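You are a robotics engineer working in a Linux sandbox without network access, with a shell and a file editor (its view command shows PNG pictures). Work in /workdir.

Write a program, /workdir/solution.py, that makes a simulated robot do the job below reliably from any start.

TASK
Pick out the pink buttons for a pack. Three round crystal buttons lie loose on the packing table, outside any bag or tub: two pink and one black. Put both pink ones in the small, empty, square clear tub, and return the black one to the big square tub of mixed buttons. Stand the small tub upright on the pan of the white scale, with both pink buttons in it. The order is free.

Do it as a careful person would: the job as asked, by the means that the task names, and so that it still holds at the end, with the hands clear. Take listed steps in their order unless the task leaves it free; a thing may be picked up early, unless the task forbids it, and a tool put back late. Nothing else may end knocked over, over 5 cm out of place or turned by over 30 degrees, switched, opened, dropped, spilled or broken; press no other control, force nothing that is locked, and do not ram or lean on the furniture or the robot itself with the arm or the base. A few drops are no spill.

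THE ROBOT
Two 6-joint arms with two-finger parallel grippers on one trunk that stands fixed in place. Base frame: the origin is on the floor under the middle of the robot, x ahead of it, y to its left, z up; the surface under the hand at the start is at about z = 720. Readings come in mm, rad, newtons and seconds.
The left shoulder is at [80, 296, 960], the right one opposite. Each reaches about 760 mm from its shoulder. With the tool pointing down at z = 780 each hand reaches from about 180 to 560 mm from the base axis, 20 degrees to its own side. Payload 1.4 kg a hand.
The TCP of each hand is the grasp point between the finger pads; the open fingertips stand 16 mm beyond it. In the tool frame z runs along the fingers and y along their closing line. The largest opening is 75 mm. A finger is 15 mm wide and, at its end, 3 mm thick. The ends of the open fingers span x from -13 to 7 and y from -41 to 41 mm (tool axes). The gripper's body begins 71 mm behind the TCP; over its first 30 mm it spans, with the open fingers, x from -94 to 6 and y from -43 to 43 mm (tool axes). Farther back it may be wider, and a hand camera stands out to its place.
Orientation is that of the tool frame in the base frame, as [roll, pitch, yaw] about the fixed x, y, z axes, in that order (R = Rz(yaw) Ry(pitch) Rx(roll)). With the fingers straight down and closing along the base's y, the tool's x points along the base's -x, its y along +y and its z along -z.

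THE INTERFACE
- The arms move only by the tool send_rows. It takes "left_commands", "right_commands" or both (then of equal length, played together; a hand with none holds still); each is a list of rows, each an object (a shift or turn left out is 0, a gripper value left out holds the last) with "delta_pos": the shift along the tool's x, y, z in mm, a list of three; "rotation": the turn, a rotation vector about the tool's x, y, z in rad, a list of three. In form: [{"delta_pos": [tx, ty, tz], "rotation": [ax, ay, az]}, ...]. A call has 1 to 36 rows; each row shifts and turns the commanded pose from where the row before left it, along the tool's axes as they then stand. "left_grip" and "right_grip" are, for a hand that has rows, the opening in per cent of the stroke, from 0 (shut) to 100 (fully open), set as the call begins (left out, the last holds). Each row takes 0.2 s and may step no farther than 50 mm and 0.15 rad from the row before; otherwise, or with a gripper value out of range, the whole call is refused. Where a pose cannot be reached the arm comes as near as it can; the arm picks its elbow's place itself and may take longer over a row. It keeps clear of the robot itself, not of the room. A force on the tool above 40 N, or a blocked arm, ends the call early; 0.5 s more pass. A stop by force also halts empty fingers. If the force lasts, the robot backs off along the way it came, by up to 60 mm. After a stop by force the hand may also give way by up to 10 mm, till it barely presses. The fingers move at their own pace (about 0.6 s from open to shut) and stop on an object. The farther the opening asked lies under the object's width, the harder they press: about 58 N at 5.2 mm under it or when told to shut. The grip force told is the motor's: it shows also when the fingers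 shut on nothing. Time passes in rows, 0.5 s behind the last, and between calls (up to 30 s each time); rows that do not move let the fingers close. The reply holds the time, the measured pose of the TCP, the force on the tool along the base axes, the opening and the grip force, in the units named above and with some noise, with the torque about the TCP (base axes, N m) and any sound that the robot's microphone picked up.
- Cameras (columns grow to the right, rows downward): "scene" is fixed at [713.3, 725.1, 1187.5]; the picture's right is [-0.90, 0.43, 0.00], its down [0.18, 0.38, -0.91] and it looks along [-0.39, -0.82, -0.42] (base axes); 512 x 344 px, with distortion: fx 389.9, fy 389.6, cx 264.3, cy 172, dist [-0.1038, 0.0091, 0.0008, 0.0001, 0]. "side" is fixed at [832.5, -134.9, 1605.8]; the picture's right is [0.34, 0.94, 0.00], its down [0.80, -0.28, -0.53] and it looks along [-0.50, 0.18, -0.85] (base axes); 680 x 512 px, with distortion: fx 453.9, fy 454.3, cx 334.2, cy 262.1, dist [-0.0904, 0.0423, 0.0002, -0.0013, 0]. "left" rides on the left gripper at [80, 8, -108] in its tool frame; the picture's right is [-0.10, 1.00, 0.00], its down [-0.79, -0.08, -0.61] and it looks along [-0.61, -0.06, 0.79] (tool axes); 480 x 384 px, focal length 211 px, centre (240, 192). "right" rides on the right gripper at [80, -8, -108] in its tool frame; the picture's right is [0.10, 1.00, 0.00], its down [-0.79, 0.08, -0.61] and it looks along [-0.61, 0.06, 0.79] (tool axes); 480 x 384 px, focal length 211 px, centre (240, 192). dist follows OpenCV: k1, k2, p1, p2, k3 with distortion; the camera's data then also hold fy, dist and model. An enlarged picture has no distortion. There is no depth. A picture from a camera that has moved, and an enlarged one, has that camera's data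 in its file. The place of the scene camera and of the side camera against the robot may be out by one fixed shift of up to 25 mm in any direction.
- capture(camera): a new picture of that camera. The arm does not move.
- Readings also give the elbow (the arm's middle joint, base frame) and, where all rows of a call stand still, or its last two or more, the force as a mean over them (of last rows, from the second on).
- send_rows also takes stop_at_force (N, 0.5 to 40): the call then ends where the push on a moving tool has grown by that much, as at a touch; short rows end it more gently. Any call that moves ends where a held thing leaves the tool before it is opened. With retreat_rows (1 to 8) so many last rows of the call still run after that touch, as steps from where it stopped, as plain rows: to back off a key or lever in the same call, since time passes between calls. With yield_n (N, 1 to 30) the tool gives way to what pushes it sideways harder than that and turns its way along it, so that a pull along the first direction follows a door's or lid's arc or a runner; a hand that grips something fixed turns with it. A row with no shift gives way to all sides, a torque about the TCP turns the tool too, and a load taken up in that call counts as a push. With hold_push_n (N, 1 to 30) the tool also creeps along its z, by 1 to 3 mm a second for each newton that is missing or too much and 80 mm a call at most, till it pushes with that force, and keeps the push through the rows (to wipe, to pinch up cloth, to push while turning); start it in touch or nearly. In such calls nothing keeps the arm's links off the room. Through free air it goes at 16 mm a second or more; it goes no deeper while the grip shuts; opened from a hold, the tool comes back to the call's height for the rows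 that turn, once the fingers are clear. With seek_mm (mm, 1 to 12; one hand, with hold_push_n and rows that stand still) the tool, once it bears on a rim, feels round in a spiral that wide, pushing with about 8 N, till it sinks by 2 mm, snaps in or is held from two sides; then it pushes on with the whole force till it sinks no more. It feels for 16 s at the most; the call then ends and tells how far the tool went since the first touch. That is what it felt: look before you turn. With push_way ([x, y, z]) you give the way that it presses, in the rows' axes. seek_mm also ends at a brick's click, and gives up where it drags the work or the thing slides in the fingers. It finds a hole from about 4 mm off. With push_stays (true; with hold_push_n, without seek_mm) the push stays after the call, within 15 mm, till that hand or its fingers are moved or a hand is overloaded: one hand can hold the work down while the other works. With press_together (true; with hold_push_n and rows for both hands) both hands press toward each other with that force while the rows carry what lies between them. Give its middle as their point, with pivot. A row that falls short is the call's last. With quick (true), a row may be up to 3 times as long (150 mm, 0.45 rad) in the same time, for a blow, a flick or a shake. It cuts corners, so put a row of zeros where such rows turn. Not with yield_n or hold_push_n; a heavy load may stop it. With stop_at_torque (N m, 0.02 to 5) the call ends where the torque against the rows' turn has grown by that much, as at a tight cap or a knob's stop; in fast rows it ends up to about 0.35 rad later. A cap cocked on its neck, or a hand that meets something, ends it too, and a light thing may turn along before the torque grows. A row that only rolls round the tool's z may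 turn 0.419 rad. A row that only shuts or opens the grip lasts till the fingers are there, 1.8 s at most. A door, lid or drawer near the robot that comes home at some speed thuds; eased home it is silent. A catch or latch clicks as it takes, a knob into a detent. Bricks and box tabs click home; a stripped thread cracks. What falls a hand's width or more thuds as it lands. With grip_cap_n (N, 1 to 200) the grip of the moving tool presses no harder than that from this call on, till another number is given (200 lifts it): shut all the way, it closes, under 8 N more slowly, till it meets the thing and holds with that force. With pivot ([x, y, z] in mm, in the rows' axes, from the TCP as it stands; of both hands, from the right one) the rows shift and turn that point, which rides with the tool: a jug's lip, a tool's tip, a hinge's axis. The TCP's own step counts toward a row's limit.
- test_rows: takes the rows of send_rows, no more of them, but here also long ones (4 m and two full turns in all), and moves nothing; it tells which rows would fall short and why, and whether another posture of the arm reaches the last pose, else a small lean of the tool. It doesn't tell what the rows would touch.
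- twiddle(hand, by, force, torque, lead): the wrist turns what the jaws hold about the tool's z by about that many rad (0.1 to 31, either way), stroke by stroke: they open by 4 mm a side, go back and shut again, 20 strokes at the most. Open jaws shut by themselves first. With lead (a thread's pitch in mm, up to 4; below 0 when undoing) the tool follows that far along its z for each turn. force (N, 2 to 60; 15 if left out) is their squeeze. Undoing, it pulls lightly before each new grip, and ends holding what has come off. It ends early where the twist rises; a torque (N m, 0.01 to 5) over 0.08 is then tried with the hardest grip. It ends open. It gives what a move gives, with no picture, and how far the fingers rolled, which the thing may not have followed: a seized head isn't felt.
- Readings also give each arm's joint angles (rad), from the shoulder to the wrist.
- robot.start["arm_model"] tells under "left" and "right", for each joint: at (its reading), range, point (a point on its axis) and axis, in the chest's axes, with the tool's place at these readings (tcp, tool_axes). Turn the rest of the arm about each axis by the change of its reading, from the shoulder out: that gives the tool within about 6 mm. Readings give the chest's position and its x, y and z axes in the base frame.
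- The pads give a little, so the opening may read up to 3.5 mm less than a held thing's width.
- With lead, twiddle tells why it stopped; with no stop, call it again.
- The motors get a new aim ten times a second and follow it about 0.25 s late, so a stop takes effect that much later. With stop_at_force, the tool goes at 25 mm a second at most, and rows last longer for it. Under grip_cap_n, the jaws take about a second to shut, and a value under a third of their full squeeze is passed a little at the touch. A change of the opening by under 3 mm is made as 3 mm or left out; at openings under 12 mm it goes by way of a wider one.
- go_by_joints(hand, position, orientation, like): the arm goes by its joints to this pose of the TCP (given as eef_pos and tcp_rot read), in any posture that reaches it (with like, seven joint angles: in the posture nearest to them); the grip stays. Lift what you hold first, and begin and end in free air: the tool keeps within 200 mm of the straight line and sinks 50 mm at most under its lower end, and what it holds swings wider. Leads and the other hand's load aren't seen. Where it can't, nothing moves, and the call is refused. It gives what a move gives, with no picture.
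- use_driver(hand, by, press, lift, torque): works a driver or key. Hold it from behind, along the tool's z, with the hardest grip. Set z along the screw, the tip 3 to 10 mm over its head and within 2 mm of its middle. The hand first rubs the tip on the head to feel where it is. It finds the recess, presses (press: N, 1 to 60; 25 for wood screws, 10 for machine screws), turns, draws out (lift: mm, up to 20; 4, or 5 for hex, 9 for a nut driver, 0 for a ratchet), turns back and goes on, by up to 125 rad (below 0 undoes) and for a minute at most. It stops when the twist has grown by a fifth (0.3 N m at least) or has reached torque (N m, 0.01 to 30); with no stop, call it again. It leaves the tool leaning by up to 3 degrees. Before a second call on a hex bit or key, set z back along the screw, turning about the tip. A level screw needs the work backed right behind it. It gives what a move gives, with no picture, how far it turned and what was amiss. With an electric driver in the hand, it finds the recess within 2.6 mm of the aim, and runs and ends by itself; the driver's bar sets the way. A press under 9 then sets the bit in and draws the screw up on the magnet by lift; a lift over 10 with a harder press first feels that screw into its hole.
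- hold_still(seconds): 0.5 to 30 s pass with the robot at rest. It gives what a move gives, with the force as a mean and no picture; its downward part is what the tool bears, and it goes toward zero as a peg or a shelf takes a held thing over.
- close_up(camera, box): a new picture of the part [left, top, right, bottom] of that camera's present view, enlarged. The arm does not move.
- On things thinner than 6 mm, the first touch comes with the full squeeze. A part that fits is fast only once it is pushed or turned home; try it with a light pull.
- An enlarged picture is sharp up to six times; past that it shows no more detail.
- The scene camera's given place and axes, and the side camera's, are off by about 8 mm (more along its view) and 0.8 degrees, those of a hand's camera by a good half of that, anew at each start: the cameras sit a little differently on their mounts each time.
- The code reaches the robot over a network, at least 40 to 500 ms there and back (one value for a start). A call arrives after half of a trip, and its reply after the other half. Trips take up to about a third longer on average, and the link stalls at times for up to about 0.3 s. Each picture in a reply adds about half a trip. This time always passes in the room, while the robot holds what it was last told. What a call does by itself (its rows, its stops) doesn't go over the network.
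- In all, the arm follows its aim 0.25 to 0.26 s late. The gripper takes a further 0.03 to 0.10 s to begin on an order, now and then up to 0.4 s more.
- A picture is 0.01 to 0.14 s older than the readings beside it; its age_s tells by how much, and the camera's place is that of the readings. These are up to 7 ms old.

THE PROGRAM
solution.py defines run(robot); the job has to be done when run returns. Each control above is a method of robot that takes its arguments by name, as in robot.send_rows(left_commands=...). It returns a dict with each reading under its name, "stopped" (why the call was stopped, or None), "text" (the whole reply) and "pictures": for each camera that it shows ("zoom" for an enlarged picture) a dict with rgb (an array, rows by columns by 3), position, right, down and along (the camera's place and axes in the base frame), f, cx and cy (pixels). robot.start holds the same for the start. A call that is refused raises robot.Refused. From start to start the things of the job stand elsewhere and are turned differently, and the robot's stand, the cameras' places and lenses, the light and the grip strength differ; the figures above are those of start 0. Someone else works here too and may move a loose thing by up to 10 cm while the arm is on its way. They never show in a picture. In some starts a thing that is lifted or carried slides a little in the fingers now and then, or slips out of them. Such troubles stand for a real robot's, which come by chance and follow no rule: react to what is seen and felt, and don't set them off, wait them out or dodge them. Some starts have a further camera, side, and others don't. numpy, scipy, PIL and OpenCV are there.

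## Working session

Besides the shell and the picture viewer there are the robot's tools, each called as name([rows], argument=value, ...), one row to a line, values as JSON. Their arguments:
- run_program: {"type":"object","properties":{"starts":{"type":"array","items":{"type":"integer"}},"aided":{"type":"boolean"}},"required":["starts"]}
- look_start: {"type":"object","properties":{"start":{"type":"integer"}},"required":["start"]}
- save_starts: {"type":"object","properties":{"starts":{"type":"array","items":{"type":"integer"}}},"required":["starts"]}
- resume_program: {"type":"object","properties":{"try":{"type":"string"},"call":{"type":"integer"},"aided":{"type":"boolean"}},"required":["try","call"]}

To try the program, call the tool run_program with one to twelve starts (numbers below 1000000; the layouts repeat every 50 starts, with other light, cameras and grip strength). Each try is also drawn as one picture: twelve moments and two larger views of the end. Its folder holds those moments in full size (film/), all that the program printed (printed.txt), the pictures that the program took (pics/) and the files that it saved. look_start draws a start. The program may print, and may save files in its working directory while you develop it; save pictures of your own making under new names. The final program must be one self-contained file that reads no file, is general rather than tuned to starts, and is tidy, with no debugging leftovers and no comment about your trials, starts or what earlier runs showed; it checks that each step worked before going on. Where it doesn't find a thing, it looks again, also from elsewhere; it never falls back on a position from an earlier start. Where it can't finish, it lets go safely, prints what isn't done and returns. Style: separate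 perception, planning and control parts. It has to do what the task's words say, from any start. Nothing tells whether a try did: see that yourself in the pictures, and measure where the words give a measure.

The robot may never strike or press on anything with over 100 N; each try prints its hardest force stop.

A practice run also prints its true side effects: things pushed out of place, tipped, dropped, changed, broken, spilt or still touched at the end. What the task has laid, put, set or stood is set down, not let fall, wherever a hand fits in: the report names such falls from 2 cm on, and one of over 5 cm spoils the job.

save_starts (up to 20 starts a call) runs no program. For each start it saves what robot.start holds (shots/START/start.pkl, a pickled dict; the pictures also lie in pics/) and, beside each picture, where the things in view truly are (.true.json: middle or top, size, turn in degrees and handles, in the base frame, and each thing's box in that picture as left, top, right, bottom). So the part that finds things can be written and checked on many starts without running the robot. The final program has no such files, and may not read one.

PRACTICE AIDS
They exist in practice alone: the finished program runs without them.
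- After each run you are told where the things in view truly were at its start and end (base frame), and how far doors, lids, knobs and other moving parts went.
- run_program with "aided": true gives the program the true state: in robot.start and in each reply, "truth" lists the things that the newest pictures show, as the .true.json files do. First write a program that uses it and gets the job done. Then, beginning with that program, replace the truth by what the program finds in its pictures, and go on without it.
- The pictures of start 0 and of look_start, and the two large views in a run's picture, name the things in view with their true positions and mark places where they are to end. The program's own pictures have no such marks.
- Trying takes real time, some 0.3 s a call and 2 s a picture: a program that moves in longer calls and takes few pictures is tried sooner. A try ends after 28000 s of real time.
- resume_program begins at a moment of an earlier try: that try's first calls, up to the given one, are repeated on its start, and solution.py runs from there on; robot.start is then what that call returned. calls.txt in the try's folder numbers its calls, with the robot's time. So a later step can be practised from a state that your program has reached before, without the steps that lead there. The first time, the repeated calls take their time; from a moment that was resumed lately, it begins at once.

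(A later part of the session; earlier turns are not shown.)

```bash
cd /workdir; cat src/e_outlines.py src/f_world.py
```

```text
# ---- Tubs and scale ----------------------------------------------------------------------------------

@dataclass(frozen=True)
class Loop:
    """A level rectangle with rounded corners, in the frame of the thing that it belongs to."""
    length: float
    width: float
    corner: float
    height: float
    centre: tuple = (0.0, 0.0)
    near_side_only: bool = False

    def trace(self, count):
        """Evenly spaced points along the loop and the outward normals there."""
        angles = np.linspace(0, 2 * np.pi, 160, endpoint=False) + np.pi / 160
        normals = np.c_[np.cos(angles), np.sin(angles)]
        dense = np.sign(normals) * (np.array([self.length, self.width]) / 2 - self.corner) + self.corner * normals
        dense, normals = np.vstack([dense, dense[:1]]), np.vstack([normals, normals[:1]])
        run = np.r_[0, np.cumsum(np.linalg.norm(np.diff(dense, axis=0), axis=1))]
        at = (np.arange(count) + 0.5) * run[-1] / count
        x, y, u, v = (np.interp(at, run, column) for column in np.hstack([dense, normals]).T)
        return np.c_[x + self.centre[0], y + self.centre[1], np.full(count, self.height)], np.c_[u, v, np.zeros(count)]


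# How well an amount of speckle suits a thing's inside, as the points of a curve.
PLAIN, HEAPED, EITHER = ((0.2, 0.5), (1, 0)), ((0.25, 0.5), (0, 1)), ((0, 1), (1, 1))


@dataclass(frozen=True)
class Shape:
    """A kind of thing: its lines (first the upper edge), the turn after which it looks the same, the slope of its
    walls, the height at which a button comes to lie in it, how speckled it is inside, and a dark mark on it."""
    name: str
    loops: tuple
    period: float
    draft: float = 0.0
    bed: float = 0.0
    filling: tuple = PLAIN
    mark: Loop = None

    def trace(self, eye=(0.0, 0.0, 0.0)):
        """The points and normals of the lines that show to an eye at that place in the thing's frame."""
        parts = []
        for loop in self.loops:
            points, normals = loop.trace(64 if loop.length > 100 else 32)
            shows = (((eye - points) * normals).sum(axis=1) > 70) | (not loop.near_side_only)
            parts.append((points[shows], normals[shows]))
        return tuple(map(np.vstack, zip(*parts)))


SMALL_TUB = Shape("small tub", (Loop(109, 109, 17, 49), Loop(87, 87, 8, 2)), np.pi / 2, 0.23, 5.0)
BIG_TUB = Shape("big tub", (Loop(183, 195, 14, 67), Loop(165, 177, 8, 1, near_side_only=True)), np.pi, 0.13, 9.0, HEAPED)
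OBLONG_TUB = Shape("oblong tub", (Loop(185, 129, 14, 49),), np.pi, 0.2, filling=EITHER)
TARE_KEY, DISPLAY = Loop(18, 18, 9, 19, (-86, -55)), Loop(24, 60, 2, 18, (-86, 0))
PAN_CENTRE = np.array([18.0, 0.0, 18.0])
SCALE = Shape("scale", (Loop(220, 170, 20, 17), DISPLAY, TARE_KEY), 2 * np.pi, mark=TARE_KEY)
PINK, BLACK = (Shape(f"{colour} button", (Loop(14, 14, 7, BUTTON_HEIGHT),), np.pi) for colour in ("pink", "black"))


@dataclass(eq=False)
class Thing:
    """A shape standing on the table."""
    shape: Shape
    position: np.ndarray
    yaw: float = 0.0

    def place(self, points):
        return np.asarray(points, float) @ turn(UP * self.yaw).T + self.position

    def local(self, points):
        return (np.asarray(points, float) - self.position) @ turn(UP * self.yaw)

    def outside(self, points):
        """The level distance of points from the upper edge: negative inside it."""
        edge = self.shape.loops[0]
        beyond = np.abs(self.local(points)[..., :2]) - (np.array([edge.length, edge.width]) / 2 - edge.corner)
        return np.linalg.norm(np.maximum(beyond, 0), axis=-1) + np.minimum(beyond.max(axis=-1), 0) - edge.corner

    def walls(self):
        """Points all over the walls."""
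        rim, outward = self.shape.loops[0].trace(40)
        depths = np.linspace(0, self.shape.loops[0].height, 4)
        return self.place(np.vstack([rim - depth * (UP + self.shape.draft * outward) for depth in depths]))

    def contains(self, point):
        return self.outside(point) < -10 and point[2] < self.position[2] + self.shape.loops[0].height

    def stands_like(self, other, radius, angle):
        turned = wrap(self.yaw - other.yaw, self.shape.period if self.shape.mark else np.pi / 2)
        return self.shape is other.shape and flat_distance(self.position, other.position) < radius and abs(turned) < angle

    def distance(self, points, hollow=False):
        """The distance of points from the thing as a solid, or from its walls alone."""
        above = points[..., 2] - self.position[2] - self.shape.loops[0].height
        beside = self.outside(points) - self.shape.draft * np.minimum(above, 0)
        beside = np.abs(beside) if hollow else beside
        return np.where(above > 0, np.hypot(np.maximum(beside, 0), above), np.maximum(beside, above))


@dataclass(eq=False)
class Match:
    """A thing fitted to a view: points of the thing, and the pixel and normal of the line that each lies on."""
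    thing: Thing
    view: View
    score: float
    points: np.ndarray
    pixels: np.ndarray
    normals: np.ndarray


class Texture:
    """Per pixel of a view: `lines`, whose modulus tells how cleanly a line runs there and whose argument is twice
    the angle of its normal, and `speckle`, which is near 1 in a heap of buttons and 0 on plain things."""

    def __init__(self, view):
        self.grey = cv2.GaussianBlur(log_image(view.rgb).mean(axis=2), (0, 0), 1.0)
        gradient = cv2.Sobel(self.grey, cv2.CV_32F, 1, 0) + 1j * cv2.Sobel(self.grey, cv2.CV_32F, 0, 1)
        parts = (gradient ** 2).real, (gradient ** 2).imag, np.abs(gradient) ** 2
        real, imaginary, energy = (cv2.GaussianBlur(part, (0, 0), 2.0) for part in parts)
        floor = 3 * np.percentile(energy[view.free > 0], 25) + 2e-4
        self.lines = (real + 1j * imaginary) / (energy + floor) * view.free
        real, imaginary, energy = (cv2.GaussianBlur(part, (0, 0), 3.0) for part in parts)
        disorder = energy - np.hypot(real, imaginary)
        self.speckle = disorder / (disorder + floor + 0.01)


def propose_outlines(view, texture, shape, region, ground):
    """The places and turns at which four straight lines best suit the sides of the shape's upper edge."""
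    edge = shape.loops[0]
    step = 1.0 + edge.width / 100
    plan = Plan(view, region, ground + edge.height, step)
    sampled = plan.sample(texture.lines.real) + 1j * plan.sample(texture.lines.imag)
    normal = np.dstack([np.cos(np.angle(sampled) / 2), np.sin(np.angle(sampled) / 2)])
    along_x, along_y = ((change * normal).sum(axis=2) for change in np.gradient(plan.pixels, axis=(0, 1)))
    level = np.abs(sampled) * np.exp(2j * np.arctan2(along_y, along_x))
    size, middle = int(np.hypot(*level.shape)), (np.array(level.shape[::-1]) - 1) / 2
    window = (int(0.7 * edge.width / step),) * 2
    share = cv2.blur(plan.valid.astype(np.float32), window)
    speckle = cv2.blur(plan.sample(texture.speckle) * plan.valid, window) / (share + 1e-3)
    filling = np.minimum(np.interp(speckle, *shape.filling), share > 0.3).astype(np.float32)
    found = []
    for yaw in np.arange(0, min(shape.period, np.pi), np.radians(4)):
        spin = np.array([[np.cos(yaw), np.sin(yaw)], [-np.sin(yaw), np.cos(yaw)]])
        to_plan = np.c_[spin, middle - spin @ [size / 2, size / 2]]
        facing = (level * np.exp(-2j * yaw)).real
        sides = []
        for axis, (reach, span) in enumerate(((edge.length, edge.width), (edge.width, edge.length))):
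            evidence = np.where(plan.valid, np.abs(level) * (np.maximum(facing * (1 - 2 * axis), 0)
                                                             / (np.abs(level) + 1e-6)) ** 6, 0.3).astype(np.float32)
            evidence = cv2.warpAffine(evidence, to_plan, (size, size), flags=cv2.WARP_INVERSE_MAP)
            straight, slack = int((span - 2 * edge.corner) / step) | 1, int(0.04 * reach / step) * 2 + 1
            evidence = cv2.blur(evidence, (1, straight) if axis else (straight, 1))
            evidence = cv2.dilate(evidence, np.ones((1, slack) if axis else (slack, 1)))
            sides += [np.roll(evidence, sign * round(reach / 2 / step), axis) for sign in (-1, 1)]
        score = cv2.blur(np.prod(np.array(sides) + 0.05, axis=0), (3, 3))
        score *= cv2.warpAffine(filling, to_plan, (size, size), flags=cv2.WARP_INVERSE_MAP)
        for _ in range(2):
            _, best, _, peak = cv2.minMaxLoc(score)
            column, row = to_plan @ [*peak, 1]
            found.append((best, Thing(shape, at_height(plan.point(row, column), ground), yaw)))
            cv2.circle(score, peak, 15, 0, -1)
    chosen = []
    for _, thing in sorted(found, key=lambda item: -item[0]):
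        if all(flat_distance(thing.position, other.position) > 20 or abs(wrap(thing.yaw - other.yaw, np.pi / 2)) > 0.2
               for other in chosen):
            chosen.append(thing)
    return chosen[:5]


def fit_outline(view, texture, thing, looseness=1.0):
    """Move the thing onto the lines near it. It may also rise and lean a little, since the camera's pose is unsure."""
    model, normals = thing.shape.trace(thing.local(view.position))
    spread = np.array([8.0, 8.0, 0.08, 8.0, 0.04, 0.04]) * looseness

    def posed(change, points):
        lean = turn([change[4], change[5], change[2]])
        return (thing.place(points) - thing.position) @ lean.T + thing.position + change[[0, 1, 3]]

    pixels = view.project(thing.place(model))
    tangents = view.project(thing.place(model + np.cross(UP, normals))) - pixels
    across = tangents[:, ::-1] * [1, -1] / np.maximum(np.linalg.norm(tangents, axis=1, keepdims=True), 1e-6)
    slopes = np.array([((view.project(posed(0.1 * change, model)) - pixels) * across).sum(axis=1) * 10
                       for change in np.diag(spread)])
    reach = int(25 / view.pixel_size(thing.position)) + 2
    probes = np.moveaxis(pixels[:, None] + np.arange(-reach, reach + 1)[:, None] * across[:, None], -1, 0)[::-1]
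    sampled = map_coordinates(texture.lines, probes, order=1) * ((across @ [1, -1j]) ** 2)[:, None]
    profiles = np.abs(sampled) * np.maximum(np.cos(np.angle(sampled)), 0) ** 4
    if thing.shape.filling is HEAPED:  # the far rim stands clear of the heap, whose own edge must not pass for it
        far = ((thing.local(view.position) - model) * normals).sum(axis=1) < -40
        profiles[far] *= 1 - map_coordinates(texture.speckle, probes[:, far], order=1)
    seen = view.sees(thing.place(model))
    if seen.mean() < 0.4:
        return None

    def support(changes, blur):
        smooth = gaussian_filter1d(profiles[seen], blur / view.pixel_size(thing.position), axis=1)
        columns = changes @ slopes[:, seen] + reach
        return map_coordinates(smooth, [np.broadcast_to(np.arange(seen.sum()), columns.shape), columns], order=1)

    best, moves = np.zeros(6), np.array(list(itertools.product((0, -1, 1), repeat=6)))
    for stride in (0.5, 0.5, 0.5, 0.25, 0.25, 0.25, 0.12, 0.12, 0.06, 0.06):
        changes = best + stride * moves
        values = support(changes, max(1.0, 5 * stride)).mean(axis=1) - 0.01 * (changes[:, 3:] ** 2).sum(axis=1)
        best = changes[values.argmax()]
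    fits = np.zeros(len(model))
    fits[seen] = support(best[None], 0.5)[0]
    change, good = best * spread, fits > 0.4
    fitted = Thing(thing.shape, thing.position + [change[0], change[1], 0.0], thing.yaw + change[2])
    score = np.where(seen, fits, 0.25).mean() - 0.01 * (best[3:] ** 2).sum()

    def read(image, points, percentile=50):
        points = posed(change, points)
        values = map_coordinates(image, view.project(points).T[::-1], order=1)[view.sees(points)]
        return np.percentile(values, percentile) if len(values) > 0.3 * len(points) else np.nan

    interior = np.vstack([model[:64] * [size, size, 0.7] for size in (0.15, 0.35, 0.55)])
    if not np.max(np.interp(read(texture.speckle, interior, (25, 50)), *thing.shape.filling)) > 0.5:
        return None
    if thing.shape.mark:
        rim, outward = thing.shape.mark.trace(16)
        if not read(texture.grey, rim + 5 * outward) - read(texture.grey, rim - 3 * outward) > 0.25:
            score *= 0.5
    return Match(fitted, view, score, model[good], view.project(posed(change, model[good])), across[good])


def find_outline(view, texture, shape, region, looseness=1.0, ground=TABLE_Z):
    """The best fits of a shape in a view, best first."""
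    matches = []
    for proposal in propose_outlines(view, texture, shape, region, ground):
        turns = np.arange(0, shape.period - 0.1, np.pi if shape.mark else np.pi / 2)
        fits = [fit_outline(view, texture, Thing(shape, proposal.position, proposal.yaw + extra), looseness)
                for extra in turns]
        matches += sorted(filter(None, fits), key=lambda match: -match.score)[:1]
    return sorted(matches, key=lambda match: -match.score)


# ---- What is known of the table ----------------------------------------------------------------------

def spot_match(spot):
    thing = Thing(spot.shape, at_height(spot.position, TABLE_Z))
    return Match(thing, spot.view, 1.0, np.tile([0, 0, BUTTON_HEIGHT / 2], (2, 1)), np.tile(spot.pixel, (2, 1)), np.eye(2))


def support(group):
    return sum(match.score - 0.5 for match in group)


def groups_of(matches, radius):
    """The matches sorted into groups that show one thing each, once per view; the best supported come first."""
    def members(seed):
        return list({match.view: match for match in left if match.thing.stands_like(seed.thing, radius, 0.25)}.values())

    groups, left = [], sorted(matches, key=lambda match: match.score)
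    while left:
        groups.append(max(map(members, left[::-1]), key=support))
        left = [match for match in left if match not in groups[-1]]
    return groups


class World:
    """Where the things stand, worked out together with the errors of the arms from all that is seen and felt."""

    def __init__(self, models):
        self.models = models
        self.things = {}
        self.buttons = []
        self.matches = []
        self.fingertips = {}
        self.touches = {side: [] for side in models}

    def get(self, shape):
        return next((thing for thing in [*self.things.values(), *self.buttons] if thing.shape is shape), None)

    def forget(self, thing):
        self.things = {shape: other for shape, other in self.things.items() if other is not thing}
        self.buttons = [other for other in self.buttons if other is not thing]

    def add_fingertips(self, view, pixels):
        toes = TOE + np.outer([-1, 1], [0, view.opening / 2 + 1.25, 0]) - [0, 0, 0.5]
        self.fingertips[view.model.side] = toes, (pixels - view.centre) / view.focal

    def add_touch(self, view):
        """Count a view that was taken with the fingers' ends on the table."""
        self.touches[view.model.side].append(view.reading)
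        self.adjust()

    def adjust(self):
        """Least squares over the things' places and the arms' errors, with little weight on what disagrees."""
        things = list(dict.fromkeys(match.thing for match in self.matches))
        models = list(self.models.values())
        parts = [self._residuals(model, things) for model in models]
        spread = np.concatenate([model.ERROR_SPREAD for model in models] + [[100.0, 100.0, 1.0]] * len(things))
        places = np.array([(*thing.position[:2], thing.yaw) for thing in things]).ravel()
        state = np.concatenate([model.errors for model in models] + [places])
        prior = np.concatenate([np.zeros(len(state) - len(places)), places])
        group = np.concatenate([labels + 1000 * index for index, (_, labels) in enumerate(parts)])

        def residuals(values):
            *errors, where = np.split(values, len(ArmModel.ERROR_SPREAD) * np.arange(1, len(models) + 1))
            for model, own in zip(models, errors):
                model.errors = own
            return np.concatenate([function(where.reshape(-1, 3)) for function, _ in parts])

        for tolerance in (12, 6, 3, 2, 2):
            error = residuals(state)
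            weight = (1 + np.bincount(group, error ** 2)[group] / tolerance ** 2) ** -0.5
            slopes = np.array([(residuals(state + 1e-3 * change) - error) * 1e3 * weight for change in np.diag(spread)])
            pull = slopes @ (error * weight) + (state - prior) / spread
            state = state - spread * np.linalg.solve(slopes @ slopes.T + np.eye(len(state)), pull)
        residuals(state)
        for thing, (x, y, yaw) in zip(things, state[len(state) - len(places):].reshape(-1, 3)):
            thing.position, thing.yaw = np.array([x, y, thing.position[2]]), yaw

    def _residuals(self, model, things):
        """One arm's misfits, in units of their noise, as a function of the things' places; and their groups."""
        matches = [match for match in self.matches if match.view.model is model]
        touches = self.touches[model.side]
        toes, toe_rays = self.fingertips.get(model.side, (np.zeros((0, 3)), np.zeros((0, 2))))
        if not matches:
            return lambda places: np.zeros(0), np.zeros(0, int)
        readings = [np.array(column) for column in zip(*[match.view.reading for match in matches], *touches)]
        counts = np.array([len(match.points) for match in matches])
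        owner = np.repeat(np.arange(len(matches)), counts)
        which = np.array([things.index(match.thing) for match in matches])[owner]
        height = np.array([match.thing.position[2] for match in matches])[owner]
        points, normals = (np.vstack([getattr(match, name) for match in matches]) for name in ("points", "normals"))
        rays = np.vstack([(match.pixels - match.view.centre) / match.view.focal for match in matches])
        distance = np.array([np.linalg.norm(match.view.position - match.thing.position) for match in matches])
        weight = (distance / (0.3 + 0.005 * distance) * np.sqrt(np.minimum(6 / counts, 1)))[owner]

        def function(places):
            tcp, tool = model.true_tool(*readings)
            lens, camera = model.camera(tcp[:len(matches)], tool[:len(matches)])
            placed = apply(turn(np.outer(places[:, 2], UP))[which], points) + np.c_[places[which, :2], height]
            seen = apply(camera.transpose(0, 2, 1)[owner], placed - lens[owner])
            mount, mount_axes = model.camera(np.zeros(3), np.eye(3))
            tips = (toes - mount) @ mount_axes
            return np.concatenate([((seen[:, :2] / seen[:, 2:] - rays) * normals).sum(axis=1) * weight,
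                                   (tcp[:, 2] + np.minimum(tool @ TOE, tool @ HEEL)[:, 2] - TABLE_Z)[len(matches):],
                                   (tips[:, :2] / tips[:, 2:] - toe_rays).ravel() * 700])

        return function, np.r_[owner, len(matches) + np.arange(len(touches) + toe_rays.size)]

    def is_loose(self, spot, margin=0.0):
        """Whether the spot lies on the bare table: not on the scale, in a tub or behind the heap."""
        sight = spot.view.position - spot.position
        line = spot.position + np.outer(np.linspace(0, 30, 6) / sight[2], sight)
        return all(thing.outside(line if shape is BIG_TUB else line[:1]).min() > margin - (0 if shape is SCALE else 10)
                   for shape, thing in self.things.items())

    def is_vacant(self, thing):
        """Whether the thing could stand there: clear of the others, or on the scale."""
        return all((other.outside(thing.position) < 40) == (shape is SCALE and thing.position[2] > TABLE_Z)
                   for shape, other in self.things.items())

    def take_survey(self, views, wanted):
        """Find all things afresh in views that cover the table, ever more strictly as the arms' errors become known.

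        `wanted` tells how many loose buttons of each kind there should be.
        """
        textures = {view: Texture(view) for view in views}
        spots = [spot for view in views for spot in find_spots(view, WORK_AREA)]
        self.things, earlier = {}, [match for match in self.matches if match.view not in views]
        for looseness, radius, search in ((1.0, 65, True), (0.7, 45, True), (0.5, 30, False), (0.4, 25, False)):
            known, self.things, self.matches = self.things, {}, list(earlier)
            for view in views:
                view.locate()
            for shape in (SCALE, SMALL_TUB, BIG_TUB) + ((OBLONG_TUB,) if known else ()):
                found = [fit_outline(view, textures[view], known[shape], looseness) for view in views if shape in known]
                grounds = [(WORK_AREA, TABLE_Z)]
                if shape is SMALL_TUB and SCALE in self.things:
                    grounds.append((around(self.things[SCALE].position, 190), TABLE_Z + PAN_CENTRE[2]))
                for view, (region, ground) in itertools.product(views if search else (), grounds):
                    fits = find_outline(view, textures[view], shape, region, looseness, ground)
                    found += [match for match in fits if self.is_vacant(match.thing)][:2]
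                groups = groups_of([match for match in found if match and match.score > 0.53], radius)
                if groups and len(groups[0]) > 1 and support(groups[0]) > 0.15:
                    self.things[shape] = self._adopt(groups[0])
            for spot in spots:
                spot.position = spot.view.point_at(spot.pixel, BUTTON_Z)
            groups = groups_of([spot_match(spot) for spot in spots if self.is_loose(spot, radius - 30)], radius)
            self.buttons = [self._adopt(group) for shape, count in wanted.items()
                            for group in [group for group in groups if group[0].thing.shape is shape][:count]]
            self.adjust()

    def sight(self, view, thing):
        """Find a thing again near its last place, and learn from it; False if it does not show."""
        match = self._seek(view, thing)
        if match is None:
            return False
        self._attach(match, thing)
        self.adjust()
        view.locate()
        now = (self._seek(view, thing) or match).thing
        if not now.stands_like(thing, 5, 0.08):
            former = replace(thing)
            for earlier in self.matches[:-1]:
                earlier.thing = former if earlier.thing is thing else earlier.thing
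            thing.position = now.position
            thing.yaw += wrap(now.yaw - thing.yaw, thing.shape.period if thing.shape.mark else np.pi / 2)
        return True

    def _seek(self, view, thing):
        if thing in self.buttons:
            found = [spot_match(spot) for spot in find_spots(view, around(thing.position, 160))
                     if spot.shape is thing.shape and self.is_loose(spot)
                     and all(other is thing or flat_distance(spot.position, other.position) > 16 for other in self.buttons)]
            return min(found, key=lambda match: flat_distance(match.thing.position, thing.position), default=None)
        texture = Texture(view)
        found = [match for match in [fit_outline(view, texture, thing, 0.6)] if match and match.score > 0.55]
        if not found or found[0].score < 0.7:
            rivals = find_outline(view, texture, thing.shape, around(thing.position, 240), 0.6, thing.position[2])
            found += [match for match in rivals if match.score > 0.62]
        return max(found, key=lambda match: match.score, default=None)

    def _adopt(self, matches):
        thing = max(matches, key=lambda match: match.score).thing
        for match in matches:
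            self._attach(match, thing)
        return thing

    def _attach(self, match, thing):
        """Count the match as a sight of this thing, whichever way round its symmetry let it be fitted."""
        quarters = round((match.thing.yaw - thing.yaw) / (np.pi / 2))
        match.points = match.points @ turn(UP * quarters * np.pi / 2).T
        if quarters % 2:
            edge = thing.shape.loops[0]
            match.points = match.points * [edge.length / edge.width, edge.width / edge.length, 1]
        match.thing = thing
        self.matches.append(match)
```

```bash
cd /workdir; cat src/g_plan.py src/m_arm.py
```

```text
# ======================================================================================================
# Planning
# ======================================================================================================

BUTTON_OPENING, RELEASE_OPENING, WALL_OPENING = 28.0, 24.0, 26.0
HOVER_Z = TABLE_Z + 95
PINCH_DEPTH, PINCH_ROLL = 10.0, 0.105  # the roll lays the pads flat on the sloping wall, so the tub hangs level

# The robot's own beam and shoulders, as opposite corners of boxes.
ROBOT_BOXES = np.array([[(-100, -400, 805), (157, 400, 852)], [(0, 250, 850), (123, 350, 1100)],
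                        [(0, -350, 850), (123, -250, 1100)]], float)


def box_points(low, high, spacing=16.0):
    ticks = [np.linspace(a, b, int((b - a) / spacing) + 2) for a, b in zip(low, high)]
    points = np.array(list(itertools.product(*ticks)))
    return points[((points == low) | (points == high)).any(axis=1)]


def hand_points(opening):
    """Points all over the fingers, the gripper's body, the wrist and the camera, in the tool frame."""
    fingers = []
    for z in np.linspace(16, -62, 11):
        back, thickness = (np.interp(-z, (-16, 8, 62), values) for values in ((-5, -23, -94), (3, 8, 26)))
        fingers += [(x, sign * (opening / 2 + y), z) for x in np.linspace(7, back, int((7 - back) / 10) + 2)
                    for y in (0, thickness) for sign in (-1, 1)]
    return np.vstack([fingers, box_points((-94, -49, -101), (6, 49, -66)), box_points((62, -19, -146), (116, 19, -86)),
                      box_points((-12, -10, -146), (62, 10, -116)),
                      box_points((-76, -32, -220), (-12, 32, -101), 30.0)])


def pad_window(tilt):
    """The stretch ahead of the fingers' corner on the table over which the pads reach down to a button's girdle."""
    girdle, slope = BUTTON_HEIGHT / 2, np.abs(tilt)
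    under_end = np.minimum(girdle / np.tan(slope + 1e-3), TOE[0] - HEEL[0])
    return np.where(tilt > 0, [-girdle * np.tan(slope), under_end], [-under_end, girdle * np.tan(slope + 0.5)])


def button_grasp(place, angles):
    """The pose with the fingers' ends on the surface at `place` and the middle of the pads at a button there."""
    yaw, tilt = angles[..., 0], angles[..., 1]
    corner = np.where(tilt[..., None] > 0, TOE, HEEL)
    return pose_with(corner, place - heading(yaw) * pad_window(tilt).mean(axis=0)[..., None], angles)


def combinations(*ranges):
    return np.array(list(itertools.product(*ranges)), float)


def height_over(thing):
    """A height for the TCP at which the fingers pass over the thing."""
    return thing.position[2] + thing.shape.loops[0].height + 40


class Setback(Exception):
    """A step cannot be done or did not go as planned; the job goes on from what is seen next."""


class Planner:
    """Chooses one hand's poses and paths by the arm's reach and by the room around the hand.

    Each choice comes with a cost, which is infinite when nothing will do.
    """

    def __init__(self, model, world):
        self.model, self.world = model, world

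    def assess(self, poses, points, entering=None, held=None, loose=()):
        """For each pose: the joints' margin, and the room between those points of the tool and everything else.

        Of a tub that the hand is `entering` only the walls count, a `held` thing does not count at all, and the
        `loose` buttons count as well.
        """
        joints, margin = self.model.inverse(poses)
        tcp, axes = self.model.forward(joints)[:2]
        as_read, placed = points @ axes.transpose(0, 2, 1) + tcp[:, None], carried(poses, points)
        distances = [thing.distance(placed, hollow=thing is entering)
                     for thing in self.world.things.values() if thing is not held]
        distances += [button.distance(placed) + 8 for button in loose]
        for low, high in ROBOT_BOXES:
            beyond = np.maximum(low - as_read, as_read - high)
            distances.append(np.linalg.norm(np.maximum(beyond, 0), axis=-1) + np.minimum(beyond.max(axis=-1), 0))
        return margin, np.min(distances, axis=(0, 2))

    def rate(self, goals, top, points, **setting):
        """The cost of coming down to each goal along the fingers from the height `top`."""
        cost = np.full(len(goals), np.inf)
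        chosen = np.flatnonzero(self.model.inverse(goals)[1] > 0.03)
        if len(chosen):
            heights = [goals[chosen, 2] * (1 - share) + top * share for share in (0, 0.2, 0.5, 1)]
            margin, room = np.min([self.assess(withdrawn(goals[chosen], z), points, **setting) for z in heights], 0)
            cramp = (np.maximum(22 - room, 0) / 7) ** 2 + (np.maximum(0.2 - margin, 0) / 0.12) ** 2
            cost[chosen] = np.where((margin > 0) & (room > -3), cramp, np.inf)
        stretch = np.linalg.norm(goals[:, :2] - self.model.points[0, :2], axis=1)
        return cost + (wrap(goals[:, 3] - self.model.bearing(goals)) / 1.2) ** 2 + ((stretch - 300) / 250) ** 2

    def sight_line(self, target, radius):
        """Points, in the tool frame, of a cone from the camera most of the way to a disc round that point of the tool."""
        ends = target + radius * np.array([(1, 0, 0), (-1, 0, 0), (0, 1, 0), (0, -1, 0)]) @ self.model.mount_axes.T
        return np.linspace(self.model.mount_position, ends, 16)[:11].reshape(-1, 3)

    def angles_toward(self, place, tilts, yaw_step=7.5):
        yaws = self.model.bearing(place) + np.radians(np.arange(-112.5, 113, yaw_step))
        return combinations(yaws[np.abs(yaws) < 2.8], np.radians(tilts), [0.0])

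    def pick(self, button, failed=()):
        """How to take a button, preferably not in a way that has failed."""
        tilts = (-33, -27, -20, -12, 8, 13, 18, 23, 28, 33, 37, 40)
        goals = button_grasp(button.position, self.angles_toward(button.position, tilts))
        others = [other for other in self.world.buttons if other is not button]
        cost = self.rate(goals, HOVER_Z, hand_points(BUTTON_OPENING), loose=others)
        cost += np.interp(np.degrees(goals[:, 4]), (-33, 8, 28, 40), (3.5, 0, 1.7, 7))
        cost += np.interp(self.assess(goals, self.sight_line(TOE, 16))[1], (-15, 0, 12), (9, 4, 0))
        for pose in failed:
            cost += 3 * np.exp(-(((goals - pose)[:, 3:] / 0.3) ** 2).sum(axis=1))
        return cost.min(), goals[cost.argmin()]

    def deposit(self, tub, taken=()):
        """How to set a button down in a tub, as deep as the hand fits and away from the places (tub's frame) taken."""
        span = np.linspace(-1, 1, 5) * (tub.shape.loops[0].width / 2 - 32)
        angles = self.angles_toward(tub.position, (-20, 6, 15, 24, 32, 40), 22.5)
        for extra in (0, 8, 16):
            spots = np.repeat(combinations(span, span, [tub.shape.bed + extra]), len(angles), axis=0)
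            goals = button_grasp(tub.place(spots), np.tile(angles, (len(span) ** 2, 1)))
            cost = self.rate(goals, height_over(tub), hand_points(BUTTON_OPENING)[::2], entering=tub)
            cost += np.abs(goals[:, 4] - 0.1) / 0.4 + (spots[:, :2] ** 2).sum(axis=1) / span[-1] ** 2 / 2
            for spot in taken:
                cost += 4 * (np.linalg.norm((spots - spot)[:, :2], axis=1) < 21)
            if cost.min() < 12:
                break
        return cost.min() + extra / 3, goals[cost.argmin()]

    def pinch(self, tub, place):
        """How to take the tub by the middle of a wall, so that it can then be stood on that place."""
        edge, goals = tub.shape.loops[0], []
        for quarter, side, tilt in combinations(range(4), (-1, 1), np.radians([-20, -10, 0, 8, 16, 24, 32, 39])):
            yaw = wrap(tub.yaw + quarter * np.pi / 2)
            wall = tub.position + side * heading(yaw + np.pi / 2) * (edge.width / 2 - tub.shape.draft * PINCH_DEPTH)
            goals.append([*(wall + UP * (edge.height - PINCH_DEPTH)), yaw, tilt, -side * PINCH_ROLL])
        goals = np.array([goal for goal in goals if abs(goal[3]) < 2.8])
        cost = self.rate(goals, height_over(tub), hand_points(WALL_OPENING), entering=tub) + np.abs(goals[:, 4]) / 0.4
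        for index in np.flatnonzero(cost < np.inf):
            cost[index] += self.stand(goals[index], tub, place)[0]
        return cost.min(), goals[cost.argmin()]

    def stand(self, pinch, tub, place):
        """How to stand the tub, held in that pinch, on the place."""
        foot = (tub.position - pinch[:3]) @ tool_axes(pinch[3:])
        goals = pose_with(foot, place, self.angles_toward(place, [0.0]) + [0, pinch[4], pinch[5]])
        cost = self.rate(goals, goals[0, 2] + 50, hand_points(WALL_OPENING)[::2], held=tub)
        return cost.min(), goals[cost.argmin()]

    def viewpoints(self, thing, distance):
        """Poses from which the camera has the thing well in view, best first and unlike each other."""
        place = thing.position
        ahead = self.model.mount_position + self.model.mount_axes @ [0.0, -0.38, 0.925] * distance
        goals = pose_with(ahead, place, self.angles_toward(place, (-15, 0, 10, 20, 30, 40, 48), 22.5))
        margin, room = self.assess(goals, hand_points(FULL_OPENING))
        hidden = self.assess(goals, self.sight_line(ahead, thing.shape.loops[0].width / 2 + 10), held=thing)[1] < 0
        cost = np.abs(goals[:, 4] - 0.1) / 0.3 + wrap(goals[:, 3] - self.model.bearing(place)) ** 2 + 5 * hidden
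        cost[(margin < 0.03) | (room < 20) | (goals[:, 2] < TABLE_Z + 80)] = np.inf
        chosen = []
        while cost.min() < np.inf and len(chosen) < 3:
            chosen.append(goals[cost.argmin()])
            cost[np.linalg.norm(goals[:, 3:] - chosen[-1][3:], axis=1) < 0.45] = np.inf
        return chosen

    def route(self, start, goal, points, shunned=()):
        """A short path that has room, which it may lack only near its ends, and keeps from over the shunned things."""
        paths = [[start, goal]]
        for x, y, rise in combinations(range(250, 600, 60), range(-360, 361, 60), (0, 50, 110)):
            legs = flat_distance(start, (x, y)), flat_distance(goal, (x, y))
            via = start + (goal - start) * legs[0] / sum(legs)
            paths.append([start, np.r_[x, y, max(start[2], goal[2]) + rise, via[3:]], goal])
        for rise in (0, 40, 80):
            paths.append([start, *(raised(end, max(start[2], goal[2]) + rise - end[2]) for end in (start, goal)), goal])
        paths.sort(key=lambda path: np.linalg.norm(np.diff(path, axis=0)[:, :3] * [1, 1, 2], axis=1).sum())
        end_room, options = self.assess(np.array([start, goal]), points)[1], []
        for path in paths:
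            poses = subdivided(path, 20.0)
            margin, room = self.assess(poses, points)
            from_ends = np.linalg.norm(poses[:, None, :3] - poses[[0, -1], :3], axis=2)
            lack = (np.minimum((end_room - 2 + 0.2 * from_ends).min(axis=1), 20) - room).max()
            strays = any(thing.outside(poses[:, :3]).min() < min(20, thing.outside(poses[[0, -1], :3]).min() - 2)
                         for thing in shunned)
            if margin.min() > -0.15 and lack < 12:
                if lack <= 0 and not strays:
                    return path[1:]
                options.append((max(lack, 0) + 4 * strays, path))
        if options:
            return min(options, key=lambda option: option[0])[1][1:]
        raise Setback(f"the {self.model.side} hand has no clear way")


# ======================================================================================================
# Control
# ======================================================================================================

class Arm:
    """Moves one arm to true poses and takes its pictures.

    The joints are soft and stick, so each is aimed past its goal by as much as it now lags, and by its slack when it
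    has to turn round.
    """
    SLACK = np.array([0.006, 0.015, 0.008, 0.007, 0.009, 0.005])

    def __init__(self, robot, model, world):
        self.robot, self.model, self.side = robot, model, model.side
        self.plan = Planner(model, world)
        self.note(robot.start)
        self.aimed_axes, self.sense = self.reading[1], np.zeros(6)
        self.asked_opening = FULL_OPENING

    def note(self, reply):
        self.joints = np.array(reply[f"{self.side}_joint angles"], float)[self.model.used]
        self.reading = tool_reading(reply, self.side)
        self.opening = reply[f"{self.side}_width"]

    @property
    def pose(self):
        tcp, axes = self.model.true_tool(self.joints[None], *(part[None] for part in self.reading))
        return pose_of(tcp[0], axes[0])

    @property
    def holds(self):
        """Whether the jaws are shut on something."""
        return self.asked_opening == 0 and self.opening > 0.8

    def send(self, rows, **options):
        for first in range(0, len(rows), 36):
            try:
                reply = self.robot.send_rows(**{f"{self.side}_commands": rows[first:first + 36]}, **options)
            except self.robot.Refused as refusal:
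                raise Setback(f"a move of the {self.side} arm was refused: {refusal}")
            self.note(reply)
            if reply["stopped"]:
                self.aimed_axes, self.sense = self.reading[1], np.zeros(6)
                raise Setback(f"the {self.side} arm was stopped: {reply['stopped']}")

    def shift(self, poses):
        """Shift and turn the commanded pose as these poses do, of which the first is where the joints now put the tool."""
        poses[:, 3] = np.unwrap(poses[:, 3])
        poses = subdivided(poses, 45.0)
        lag = rotation_between(self.reading[1], self.aimed_axes)
        swing = turn(np.outer(self.model.bearing(poses) - self.model.bearing(poses[0]), UP))
        axes = tool_axes(poses[:, 3:])
        axes = turn(swing @ lag) @ axes @ axes[0].T @ self.reading[1]
        into_tool = axes[:-1].transpose(0, 2, 1)
        shifts, turns = apply(into_tool, np.diff(poses[:, :3], axis=0)), Rotation.from_matrix(into_tool @ axes[1:])
        self.aimed_axes = axes[-1]
        self.send([{"delta_pos": shift.tolist(), "rotation": rotation.tolist()}
                   for shift, rotation in zip(shifts, turns.as_rotvec())])

    def go(self, path, stride=32.0, within=None):
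        """Go through the poses and, if asked, correct until the last is met that closely."""
        joints = self.model.inverse(subdivided([self.pose, *path], stride))[0]
        aims, sense = [self.joints], self.sense
        for goal, step in zip(joints[1:], np.diff(joints, axis=0)):
            self.sense = np.where(np.abs(step) > 0.0015, np.sign(step), self.sense)
            aims.append(self.joints + goal - joints[0] + (self.sense - sense) * self.SLACK / 2)
        self.shift(np.array([pose_of(*tool) for tool in zip(*self.model.forward(np.array(aims))[:2])]))
        for _ in range(5 if within else 0):
            if np.linalg.norm((self.pose - path[-1])[:3]) < within:
                return
            self.go(path[-1:], stride)
        if np.linalg.norm((self.pose - path[-1])[:3]) > (within + 15 if within else 35):
            raise Setback(f"the {self.side} arm falls short of its goal")

    def nudge(self, rise):
        self.shift(raised(pose_of(*self.reading), np.array([0.0, rise])))

    def lower(self, goal):
        """Go straight down to the goal in short steps; True if the hand comes to bear on something before that.

        It bears when it has stopped following for longer than the joints' friction explains at that reach.
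        """
        missed, limit = 0.0, max(7.0, flat_distance(goal, self.model.points[0]) / 30)
        while self.pose[2] > goal[2] + 0.7:
            height = self.pose[2] - goal[2]
            step = min(3.5, height + 1.0)
            if missed > 2:
                self.nudge(-step)
            else:
                self.go([raised(goal, height - step)])
            sunk = max(goal[2] + height - self.pose[2], 0.0)
            NOTE('  sunk', sunk=sunk, missed=missed, limit=limit)
            missed = 0.0 if sunk > 0.6 * step else missed + step - sunk
            if missed > limit:
                self.nudge(0.7 * missed)
                return True
        return False

    def grip(self, opening, force=20.0):
        """Open or shut the jaws where the hand stands."""
        if opening != self.asked_opening:
            self.asked_opening = opening
            self.send([{"delta_pos": [0.0, 0.0, 0.0]}] * (2 if opening else 5), grip_cap_n=force,
                      **{f"{self.side}_grip": 100 * opening / FULL_OPENING})

    def picture(self, box):
        return self.robot.close_up(camera=self.side, box=[int(edge) for edge in box])["pictures"]["zoom"]

    def view(self, picture):
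        return HandView(picture, self.model, self.joints, self.opening)

    def look(self):
        """The half of the camera's view that the gripper leaves free, twice enlarged."""
        return self.view(stitch(self.picture((0, 0, 240, 192)), self.picture((240, 0, 480, 192))))

    def look_past_fingers(self):
        return self.view(self.picture((50, 0, 430, 304)))

    def look_at_toes(self):
        return self.view(self.picture((170, 95, 310, 207)))
```

```bash
cd /workdir; cat src/n_job.py; cat ed.py lg.sh
```

```text
# Poses of the left hand, in mm and degrees; the right hand's are their mirror images.
PARKED = (250, 430, 980, 25, 0)
SWEEPS = (((290, 310, 980, 0, 9), (270, 220, 990, 0, 0), (290, 130, 970, -85, 14), (350, 130, 990, -25, 15),
           (480, 130, 940, -28, 36), (420, 150, 970, 25, 24), (380, 300, 960, 12, 24)),
          ((270, 300, 930, -10, 0), (280, 120, 930, -30, 0), (380, 40, 910, -45, 18), (520, 200, 900, -10, 30),
           (420, 230, 910, -15, 12), (400, 360, 920, 10, 20)))
NESTLING = 9.0  # a button is pressed this far into the heap, so that it does not rock on top
PAN_TOLERANCE = 17.0
TRIES_PER_STEP = 8


def mirrored(entry, side):
    x, y, z, yaw, tilt = entry
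    return np.array([x, y * SIDES[side], z, np.radians(yaw) * SIDES[side], np.radians(tilt), 0.0])


class Job:
    """The steps of the job. Each looks before it acts and checks what it has done."""

    def __init__(self, robot):
        self.world = World({side: ArmModel(robot.start, side) for side in SIDES})
        self.arms = [Arm(robot, model, self.world) for model in self.world.models.values()]
        self.parked = set()
        self.failed_grasps = []
        self.packed = []
        self.returned = False

    # ---- Moving about --------------------------------------------------------------------------------

    def best_arm(self, rate, thing):
        """The arm whose plan for moving the thing costs least. If neither has one, the thing is sought afresh."""
        costs = [rate(arm.plan) for arm in self.arms]
        if min(costs) == np.inf:
            self.world.forget(thing)
            raise Setback(f"neither hand can move the {thing.shape.name} to its place")
        return self.arms[np.argmin(costs)]

    def park(self, arm):
        if arm not in self.parked:
            self.rise(arm, HOVER_Z)
            arm.go(arm.plan.route(arm.pose, mirrored(PARKED, arm.side), hand_points(arm.opening)))
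            self.parked.add(arm)

    def travel(self, arm, goal, within=6.0, load=np.zeros((0, 3)), shunned=()):
        """Take the hand, and the points of its load, to a pose in free air, with the other hand out of the way."""
        for other in self.arms:
            if other is not arm:
                self.park(other)
        self.parked.discard(arm)
        self.rise(arm, TABLE_Z + 60)
        path = arm.plan.route(arm.pose, goal, np.vstack([hand_points(arm.opening), load]), shunned)
        arm.go(path, 20.0 if arm.holds else 32.0, within)

    def rise(self, arm, z):
        """Lift the hand off what is under it, and draw it back along the fingers to that height."""
        if arm.pose[2] < z - 8:
            lifted = raised(arm.pose, min(12, z - arm.pose[2]))
            arm.go([lifted], 10.0)
            arm.go([withdrawn(lifted, z)], 20.0, within=8.0)

    def release(self, arm):
        """Set down whatever the hand holds on what lies below it, and draw the hand up."""
        if arm.holds:
            arm.lower(raised(arm.pose, TABLE_Z - 18 - lowest_corner(arm.pose)[2]))
        arm.grip(arm.asked_opening or RELEASE_OPENING)
        self.rise(arm, HOVER_Z + 15)

    # ---- Looking -------------------------------------------------------------------------------------

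    def sweep(self, entries):
        """Views of the table from both hands. The first few also show where each hand's fingers end."""
        views = []
        for arm in self.arms:
            arm.grip(FULL_OPENING)
            toes = []
            for entry in entries:
                self.travel(arm, mirrored(entry, arm.side), within=None)
                views.append(arm.look())
                if arm.side not in self.world.fingertips:
                    toes.append(arm.picture((160, 110, 320, 238)))
                    pixels = find_fingertips(toes) if len(toes) > 2 else None
                    if pixels is not None:
                        self.world.add_fingertips(arm.view(toes[-1]), pixels)
        return views

    def survey(self):
        """Look over the whole table, and once more from elsewhere if something does not show."""
        views, wanted = [], {PINK: max(2 - len(self.packed), 0), BLACK: int(not self.returned)}
        for entries in SWEEPS:
            views += self.sweep(entries)
            self.world.take_survey(views, wanted)
            if len(self.world.buttons) == sum(wanted.values()) and all(map(self.world.get, (SMALL_TUB, BIG_TUB, SCALE))):
                return

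    def find(self, *shapes):
        """A thing of each of these shapes, after a survey if one is not known."""
        if not all(map(self.world.get, shapes)):
            self.survey()
        for shape in shapes:
            if not self.world.get(shape):
                raise Setback(f"no {shape.name} is to be seen")
        return [self.world.get(shape) for shape in shapes]

    def views_of(self, arm, thing):
        """Look at a thing from above, from one side after another, and yield the views that show it."""
        shown = False
        for distance in np.array([240, 320]) + 0.6 * thing.shape.loops[0].length:
            for pose in arm.plan.viewpoints(thing, distance)[:2]:
                self.travel(arm, pose, within=None)
                view = arm.look()
                if self.world.sight(view, thing):
                    shown = True
                    yield view
        if not shown:
            self.world.forget(thing)
            raise Setback(f"the {thing.shape.name} is not where it was")

    def inspect(self, arm, thing):
        next(self.views_of(arm, thing))

    def count_packed(self, arm, tub, expected):
        """Count the pink buttons in the small tub, from more sides if fewer show than expected."""
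        self.packed = []
        for view in self.views_of(arm, tub):
            self.packed = max(self.packed, pinks_in(view, tub), key=len)
            NOTE('packed', view=view.number, places=np.array(self.packed))
            if len(self.packed) >= expected:
                return

    def come_over(self, arm, thing, choose, top, shunned=()):
        """Bring the hand over the goal that `choose` gives for the thing, until a look shows the thing still there.

        If the thing does not show from over the goal, a look from elsewhere has to do.
        """
        confirmed = False
        for _ in range(5):
            cost, goal = choose()
            if cost == np.inf:
                raise Setback(f"the {arm.side} hand cannot get at the {thing.shape.name}")
            self.travel(arm, withdrawn(goal, top), shunned=shunned)
            before = replace(thing)
            if not (self.world.sight(arm.look_past_fingers(), thing) or confirmed):
                self.inspect(arm, thing)
                confirmed = thing.stands_like(before, 20, 0.15)
            elif thing.stands_like(before, 20, 0.15):
                return np.r_[thing.place(before.local(goal[:3])), goal[3] + thing.yaw - before.yaw, goal[4:]]
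        raise Setback(f"the {thing.shape.name} does not stay in one place")

    # ---- Buttons -------------------------------------------------------------------------------------

    def straddle(self, arm, button, angles):
        """Feel for the table beside the button, and correct until a picture shows the button between the pads."""
        place, floor = button.position, np.inf
        arm.go([raised(button_grasp(place, angles), 28)], 20.0)
        for _ in range(6):
            arm.lower(button_grasp(at_height(place, TABLE_Z - 18), angles))
            pose, view = arm.pose, arm.look_at_toes()
            corner = lowest_corner(pose)
            floor = min(floor, corner[2])
            guess = at_height(corner, floor + BUTTON_HEIGHT / 2) + 3 * heading(pose[3])
            place = fit_button(view, guess, button.shape, place)
            ahead, aside, _ = (place - corner) @ turn(UP * pose[3])
            near, far = pad_window(pose[4])
            NOTE('straddle', view=view.number, corner=corner - button.position, floor=floor, ahead=ahead, aside=aside, window=(near, far), size=FIT[0], score=FIT[1], angles=np.degrees(pose[3:] - angles), tilt=np.degrees(pose[4]))
            if abs(ahead - (near + far) / 2) < max(0.3 * (far - near), 2.2) and abs(aside) < 4 and corner[2] < floor + 1.5:
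                return view
            arm.go([raised(pose, 12)], within=5.0)
            arm.go([raised(button_grasp(at_height(place, corner[2]), angles), 12)], within=2.0)
        raise Setback(f"the fingers do not settle beside the {button.shape.name}")

    def pick(self, arm, button):
        arm.grip(BUTTON_OPENING)
        self.inspect(arm, button)
        goal = self.come_over(arm, button, lambda: arm.plan.pick(button, self.failed_grasps), HOVER_Z)
        self.failed_grasps.append(goal)
        view = self.straddle(arm, button, goal[3:])
        arm.grip(0.0)
        if not 3 < arm.opening < 2 * BUTTON_RADIUS + 2:
            raise Setback(f"the fingers missed the {button.shape.name}")
        self.world.add_touch(view)
        self.rise(arm, HOVER_Z)
        if not arm.holds:
            raise Setback(f"the {button.shape.name} has left the fingers")
        self.failed_grasps.pop()
        self.world.forget(button)

    def set_down(self, arm, tub, taken):
        """Lower the held button into a tub until the hand bears, and let go."""
        others = [thing for thing in self.world.things.values() if thing is not tub]
        goal = self.come_over(arm, tub, lambda: arm.plan.deposit(tub, taken), height_over(tub), others)
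        arm.go([withdrawn(goal, height_over(tub))], within=3.0)
        arm.go([withdrawn(goal, goal[2] + 28)], 15.0)
        if tub.shape.filling is PLAIN:
            arm.lower(raised(goal, -14))
        elif not arm.lower(raised(goal, NESTLING)):
            arm.nudge(-NESTLING)
        NOTE('set_down', corner=tub.local(lowest_corner(arm.pose)), opening=arm.opening)
        arm.grip(RELEASE_OPENING)

    def bring(self, button, tub, taken=()):
        """Take a button to a tub, or else back. Gives the arm, and the button at the place where it left the fingers."""
        arm = self.best_arm(lambda plan: plan.pick(button, self.failed_grasps)[0] + plan.deposit(tub, taken)[0] / 3, button)
        self.pick(arm, button)
        above_source = arm.pose
        try:
            self.set_down(arm, tub, taken)
        except Setback as setback:
            report(setback)
            if arm.holds and not tub.contains(lowest_corner(arm.pose)):
                self.rise(arm, height_over(tub))
                self.travel(arm, above_source)
                arm.go([withdrawn(arm.pose, TABLE_Z + 40)], 15.0)
        left = Thing(button.shape, at_height(lowest_corner(arm.pose), TABLE_Z))
        self.release(arm)
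        return arm, left

    def pack_pink(self):
        if self.world.get(SMALL_TUB) and not self.world.get(PINK):
            self.count_packed(self.arms[0], self.world.get(SMALL_TUB), 2)
            if len(self.packed) >= 2:
                return
        button, tub = self.find(PINK, SMALL_TUB)
        expected = min(len(self.packed) + 1, 2)
        arm, left = self.bring(button, tub, self.packed)
        self.world.buttons.append(left)
        self.count_packed(arm, tub, expected)
        if len(self.packed) < expected:
            raise Setback("the pink button does not show in the small tub")
        self.world.forget(left)

    def return_black(self):
        button, tub = self.find(BLACK, BIG_TUB)
        arm, left = self.bring(button, tub)
        self.world.buttons.append(left)
        self.inspect(arm, tub)
        if tub.outside(left.position) > -12:
            raise Setback("the black button has not arrived in the big tub")
        self.world.forget(left)
        self.returned = True

    # ---- The small tub -------------------------------------------------------------------------------

    def on_pan(self):
        tub, scale = self.world.get(SMALL_TUB), self.world.get(SCALE)
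        return bool(tub and scale) and np.abs(scale.local(tub.position) - PAN_CENTRE).max() < PAN_TOLERANCE

    def weigh(self):
        tub, scale = self.find(SMALL_TUB, SCALE)
        arm = self.best_arm(lambda plan: plan.pinch(tub, scale.place(PAN_CENTRE))[0], tub)
        arm.grip(WALL_OPENING)
        self.inspect(arm, scale)
        self.inspect(arm, tub)
        pan = scale.place(PAN_CENTRE)
        pinch = self.come_over(arm, tub, lambda: arm.plan.pinch(tub, pan), height_over(tub))
        arm.go([withdrawn(pinch, height_over(tub))], within=2.5)
        arm.go([pinch], 12.0, within=3.0)
        NOTE('pinch', view=arm.look_past_fingers().number, off=_deg(arm.pose - pinch), pinch=_deg(pinch))
        arm.grip(0.0, 15.0)
        if not arm.holds:
            raise Setback("the fingers missed the small tub's wall")
        NOTE('pinched', view=arm.look_past_fingers().number)
        pinch = np.r_[arm.pose[:3], pinch[3:]]
        load = (tub.walls() - pinch[:3]) @ tool_axes(pinch[3:])
        goal = arm.plan.stand(pinch, tub, pan)[1]
        self.world.forget(tub)
        arm.go([raised(pinch, 22)], 10.0, within=5.0)
        NOTE('lifted', opening=arm.opening, view=arm.look_past_fingers().number)
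        self.travel(arm, raised(goal, 22), 4.0, load)
        NOTE('carried', opening=arm.opening, view=arm.look_past_fingers().number)
        arm.lower(raised(goal, -30))
        NOTE('stood', off=_deg(arm.pose - goal), view=arm.look_past_fingers().number)
        tub = Thing(SMALL_TUB, at_height(pan, pan[2] if arm.pose[2] > goal[2] - 12 else TABLE_Z), tub.yaw + goal[3] - pinch[3])
        arm.grip(WALL_OPENING)
        self.rise(arm, height_over(tub))
        self.world.things[SMALL_TUB] = tub
        self.count_packed(arm, tub, len(self.packed))
        self.inspect(arm, scale)
        NOTE('weighed', at=scale.local(tub.position) - PAN_CENTRE)
        if not self.on_pan():
            raise Setback("the small tub is not well on the pan")

    # ---- The whole job -------------------------------------------------------------------------------

    def open_steps(self):
        """The steps still to be done, in order, each with what is amiss until it is."""
        steps = ((len(self.packed) < 2 or self.world.get(PINK), self.pack_pink, "a pink button is not in the small tub"),
                 (not self.returned, self.return_black, "the black button is not in the big tub"),
                 (not self.on_pan(), self.weigh, "the small tub is not on the pan of the scale"))
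        return {step: amiss for is_open, step, amiss in steps if is_open}

    def attempt(self, action, *arguments):
        """Run an action; True if it went through without a setback."""
        try:
            action(*arguments)
        except Setback as setback:
            report(setback)
            return False
        return True

    def clear_hands(self):
        for arm in self.arms:
            for _ in range(3):
                if self.attempt(self.release, arm):
                    break
                self.attempt(arm.go, [arm.pose + [8, 0, 12, 0, 0, 0]])  # up and away from the robot's body

    def work(self):
        """Try the first open step until it is done or has used up its tries, then the next; and all that twice."""
        tries = Counter()
        for allowed in (TRIES_PER_STEP, 2 * TRIES_PER_STEP):
            while step := next((step for step in self.open_steps() if tries[step] < allowed), None):
                tries[step] += 1
                if not self.attempt(step):
                    self.clear_hands()


def report(setback):
    print(f"Setback: {setback}.")


def run(robot):
    job = Job(robot)
    try:
        job.work()
    finally:
        job.clear_hands()
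        for arm in job.arms:
            job.attempt(job.park, arm)
    amiss = job.open_steps().values()
    print(f"Not done: {'; '.join(amiss)}." if amiss else "Done.")
def sub(f, pairs):
    f='/workdir/src/'+f; s=open(f).read()
    for a,b in pairs:
        assert s.count(a)==1,(f,a,s.count(a))
        s=s.replace(a,b)
    open(f,'w').write(s)
def between(f,a,b,new):
    f='/workdir/src/'+f; s=open(f).read(); i=s.index(a); j=s.index(b,i); open(f,'w').write(s[:i]+new+s[j:])
#!/bin/sh
# lg.sh run start [pattern]
grep -vE '  go|  sunk|  fit' /workdir/runs/$(printf %03d $1)_start$2/out.txt | grep -E "${3:-.}" | sed 's/  */ /g; s/\[ /[/g; s/ \]/]/g' | cut -c1-210
```

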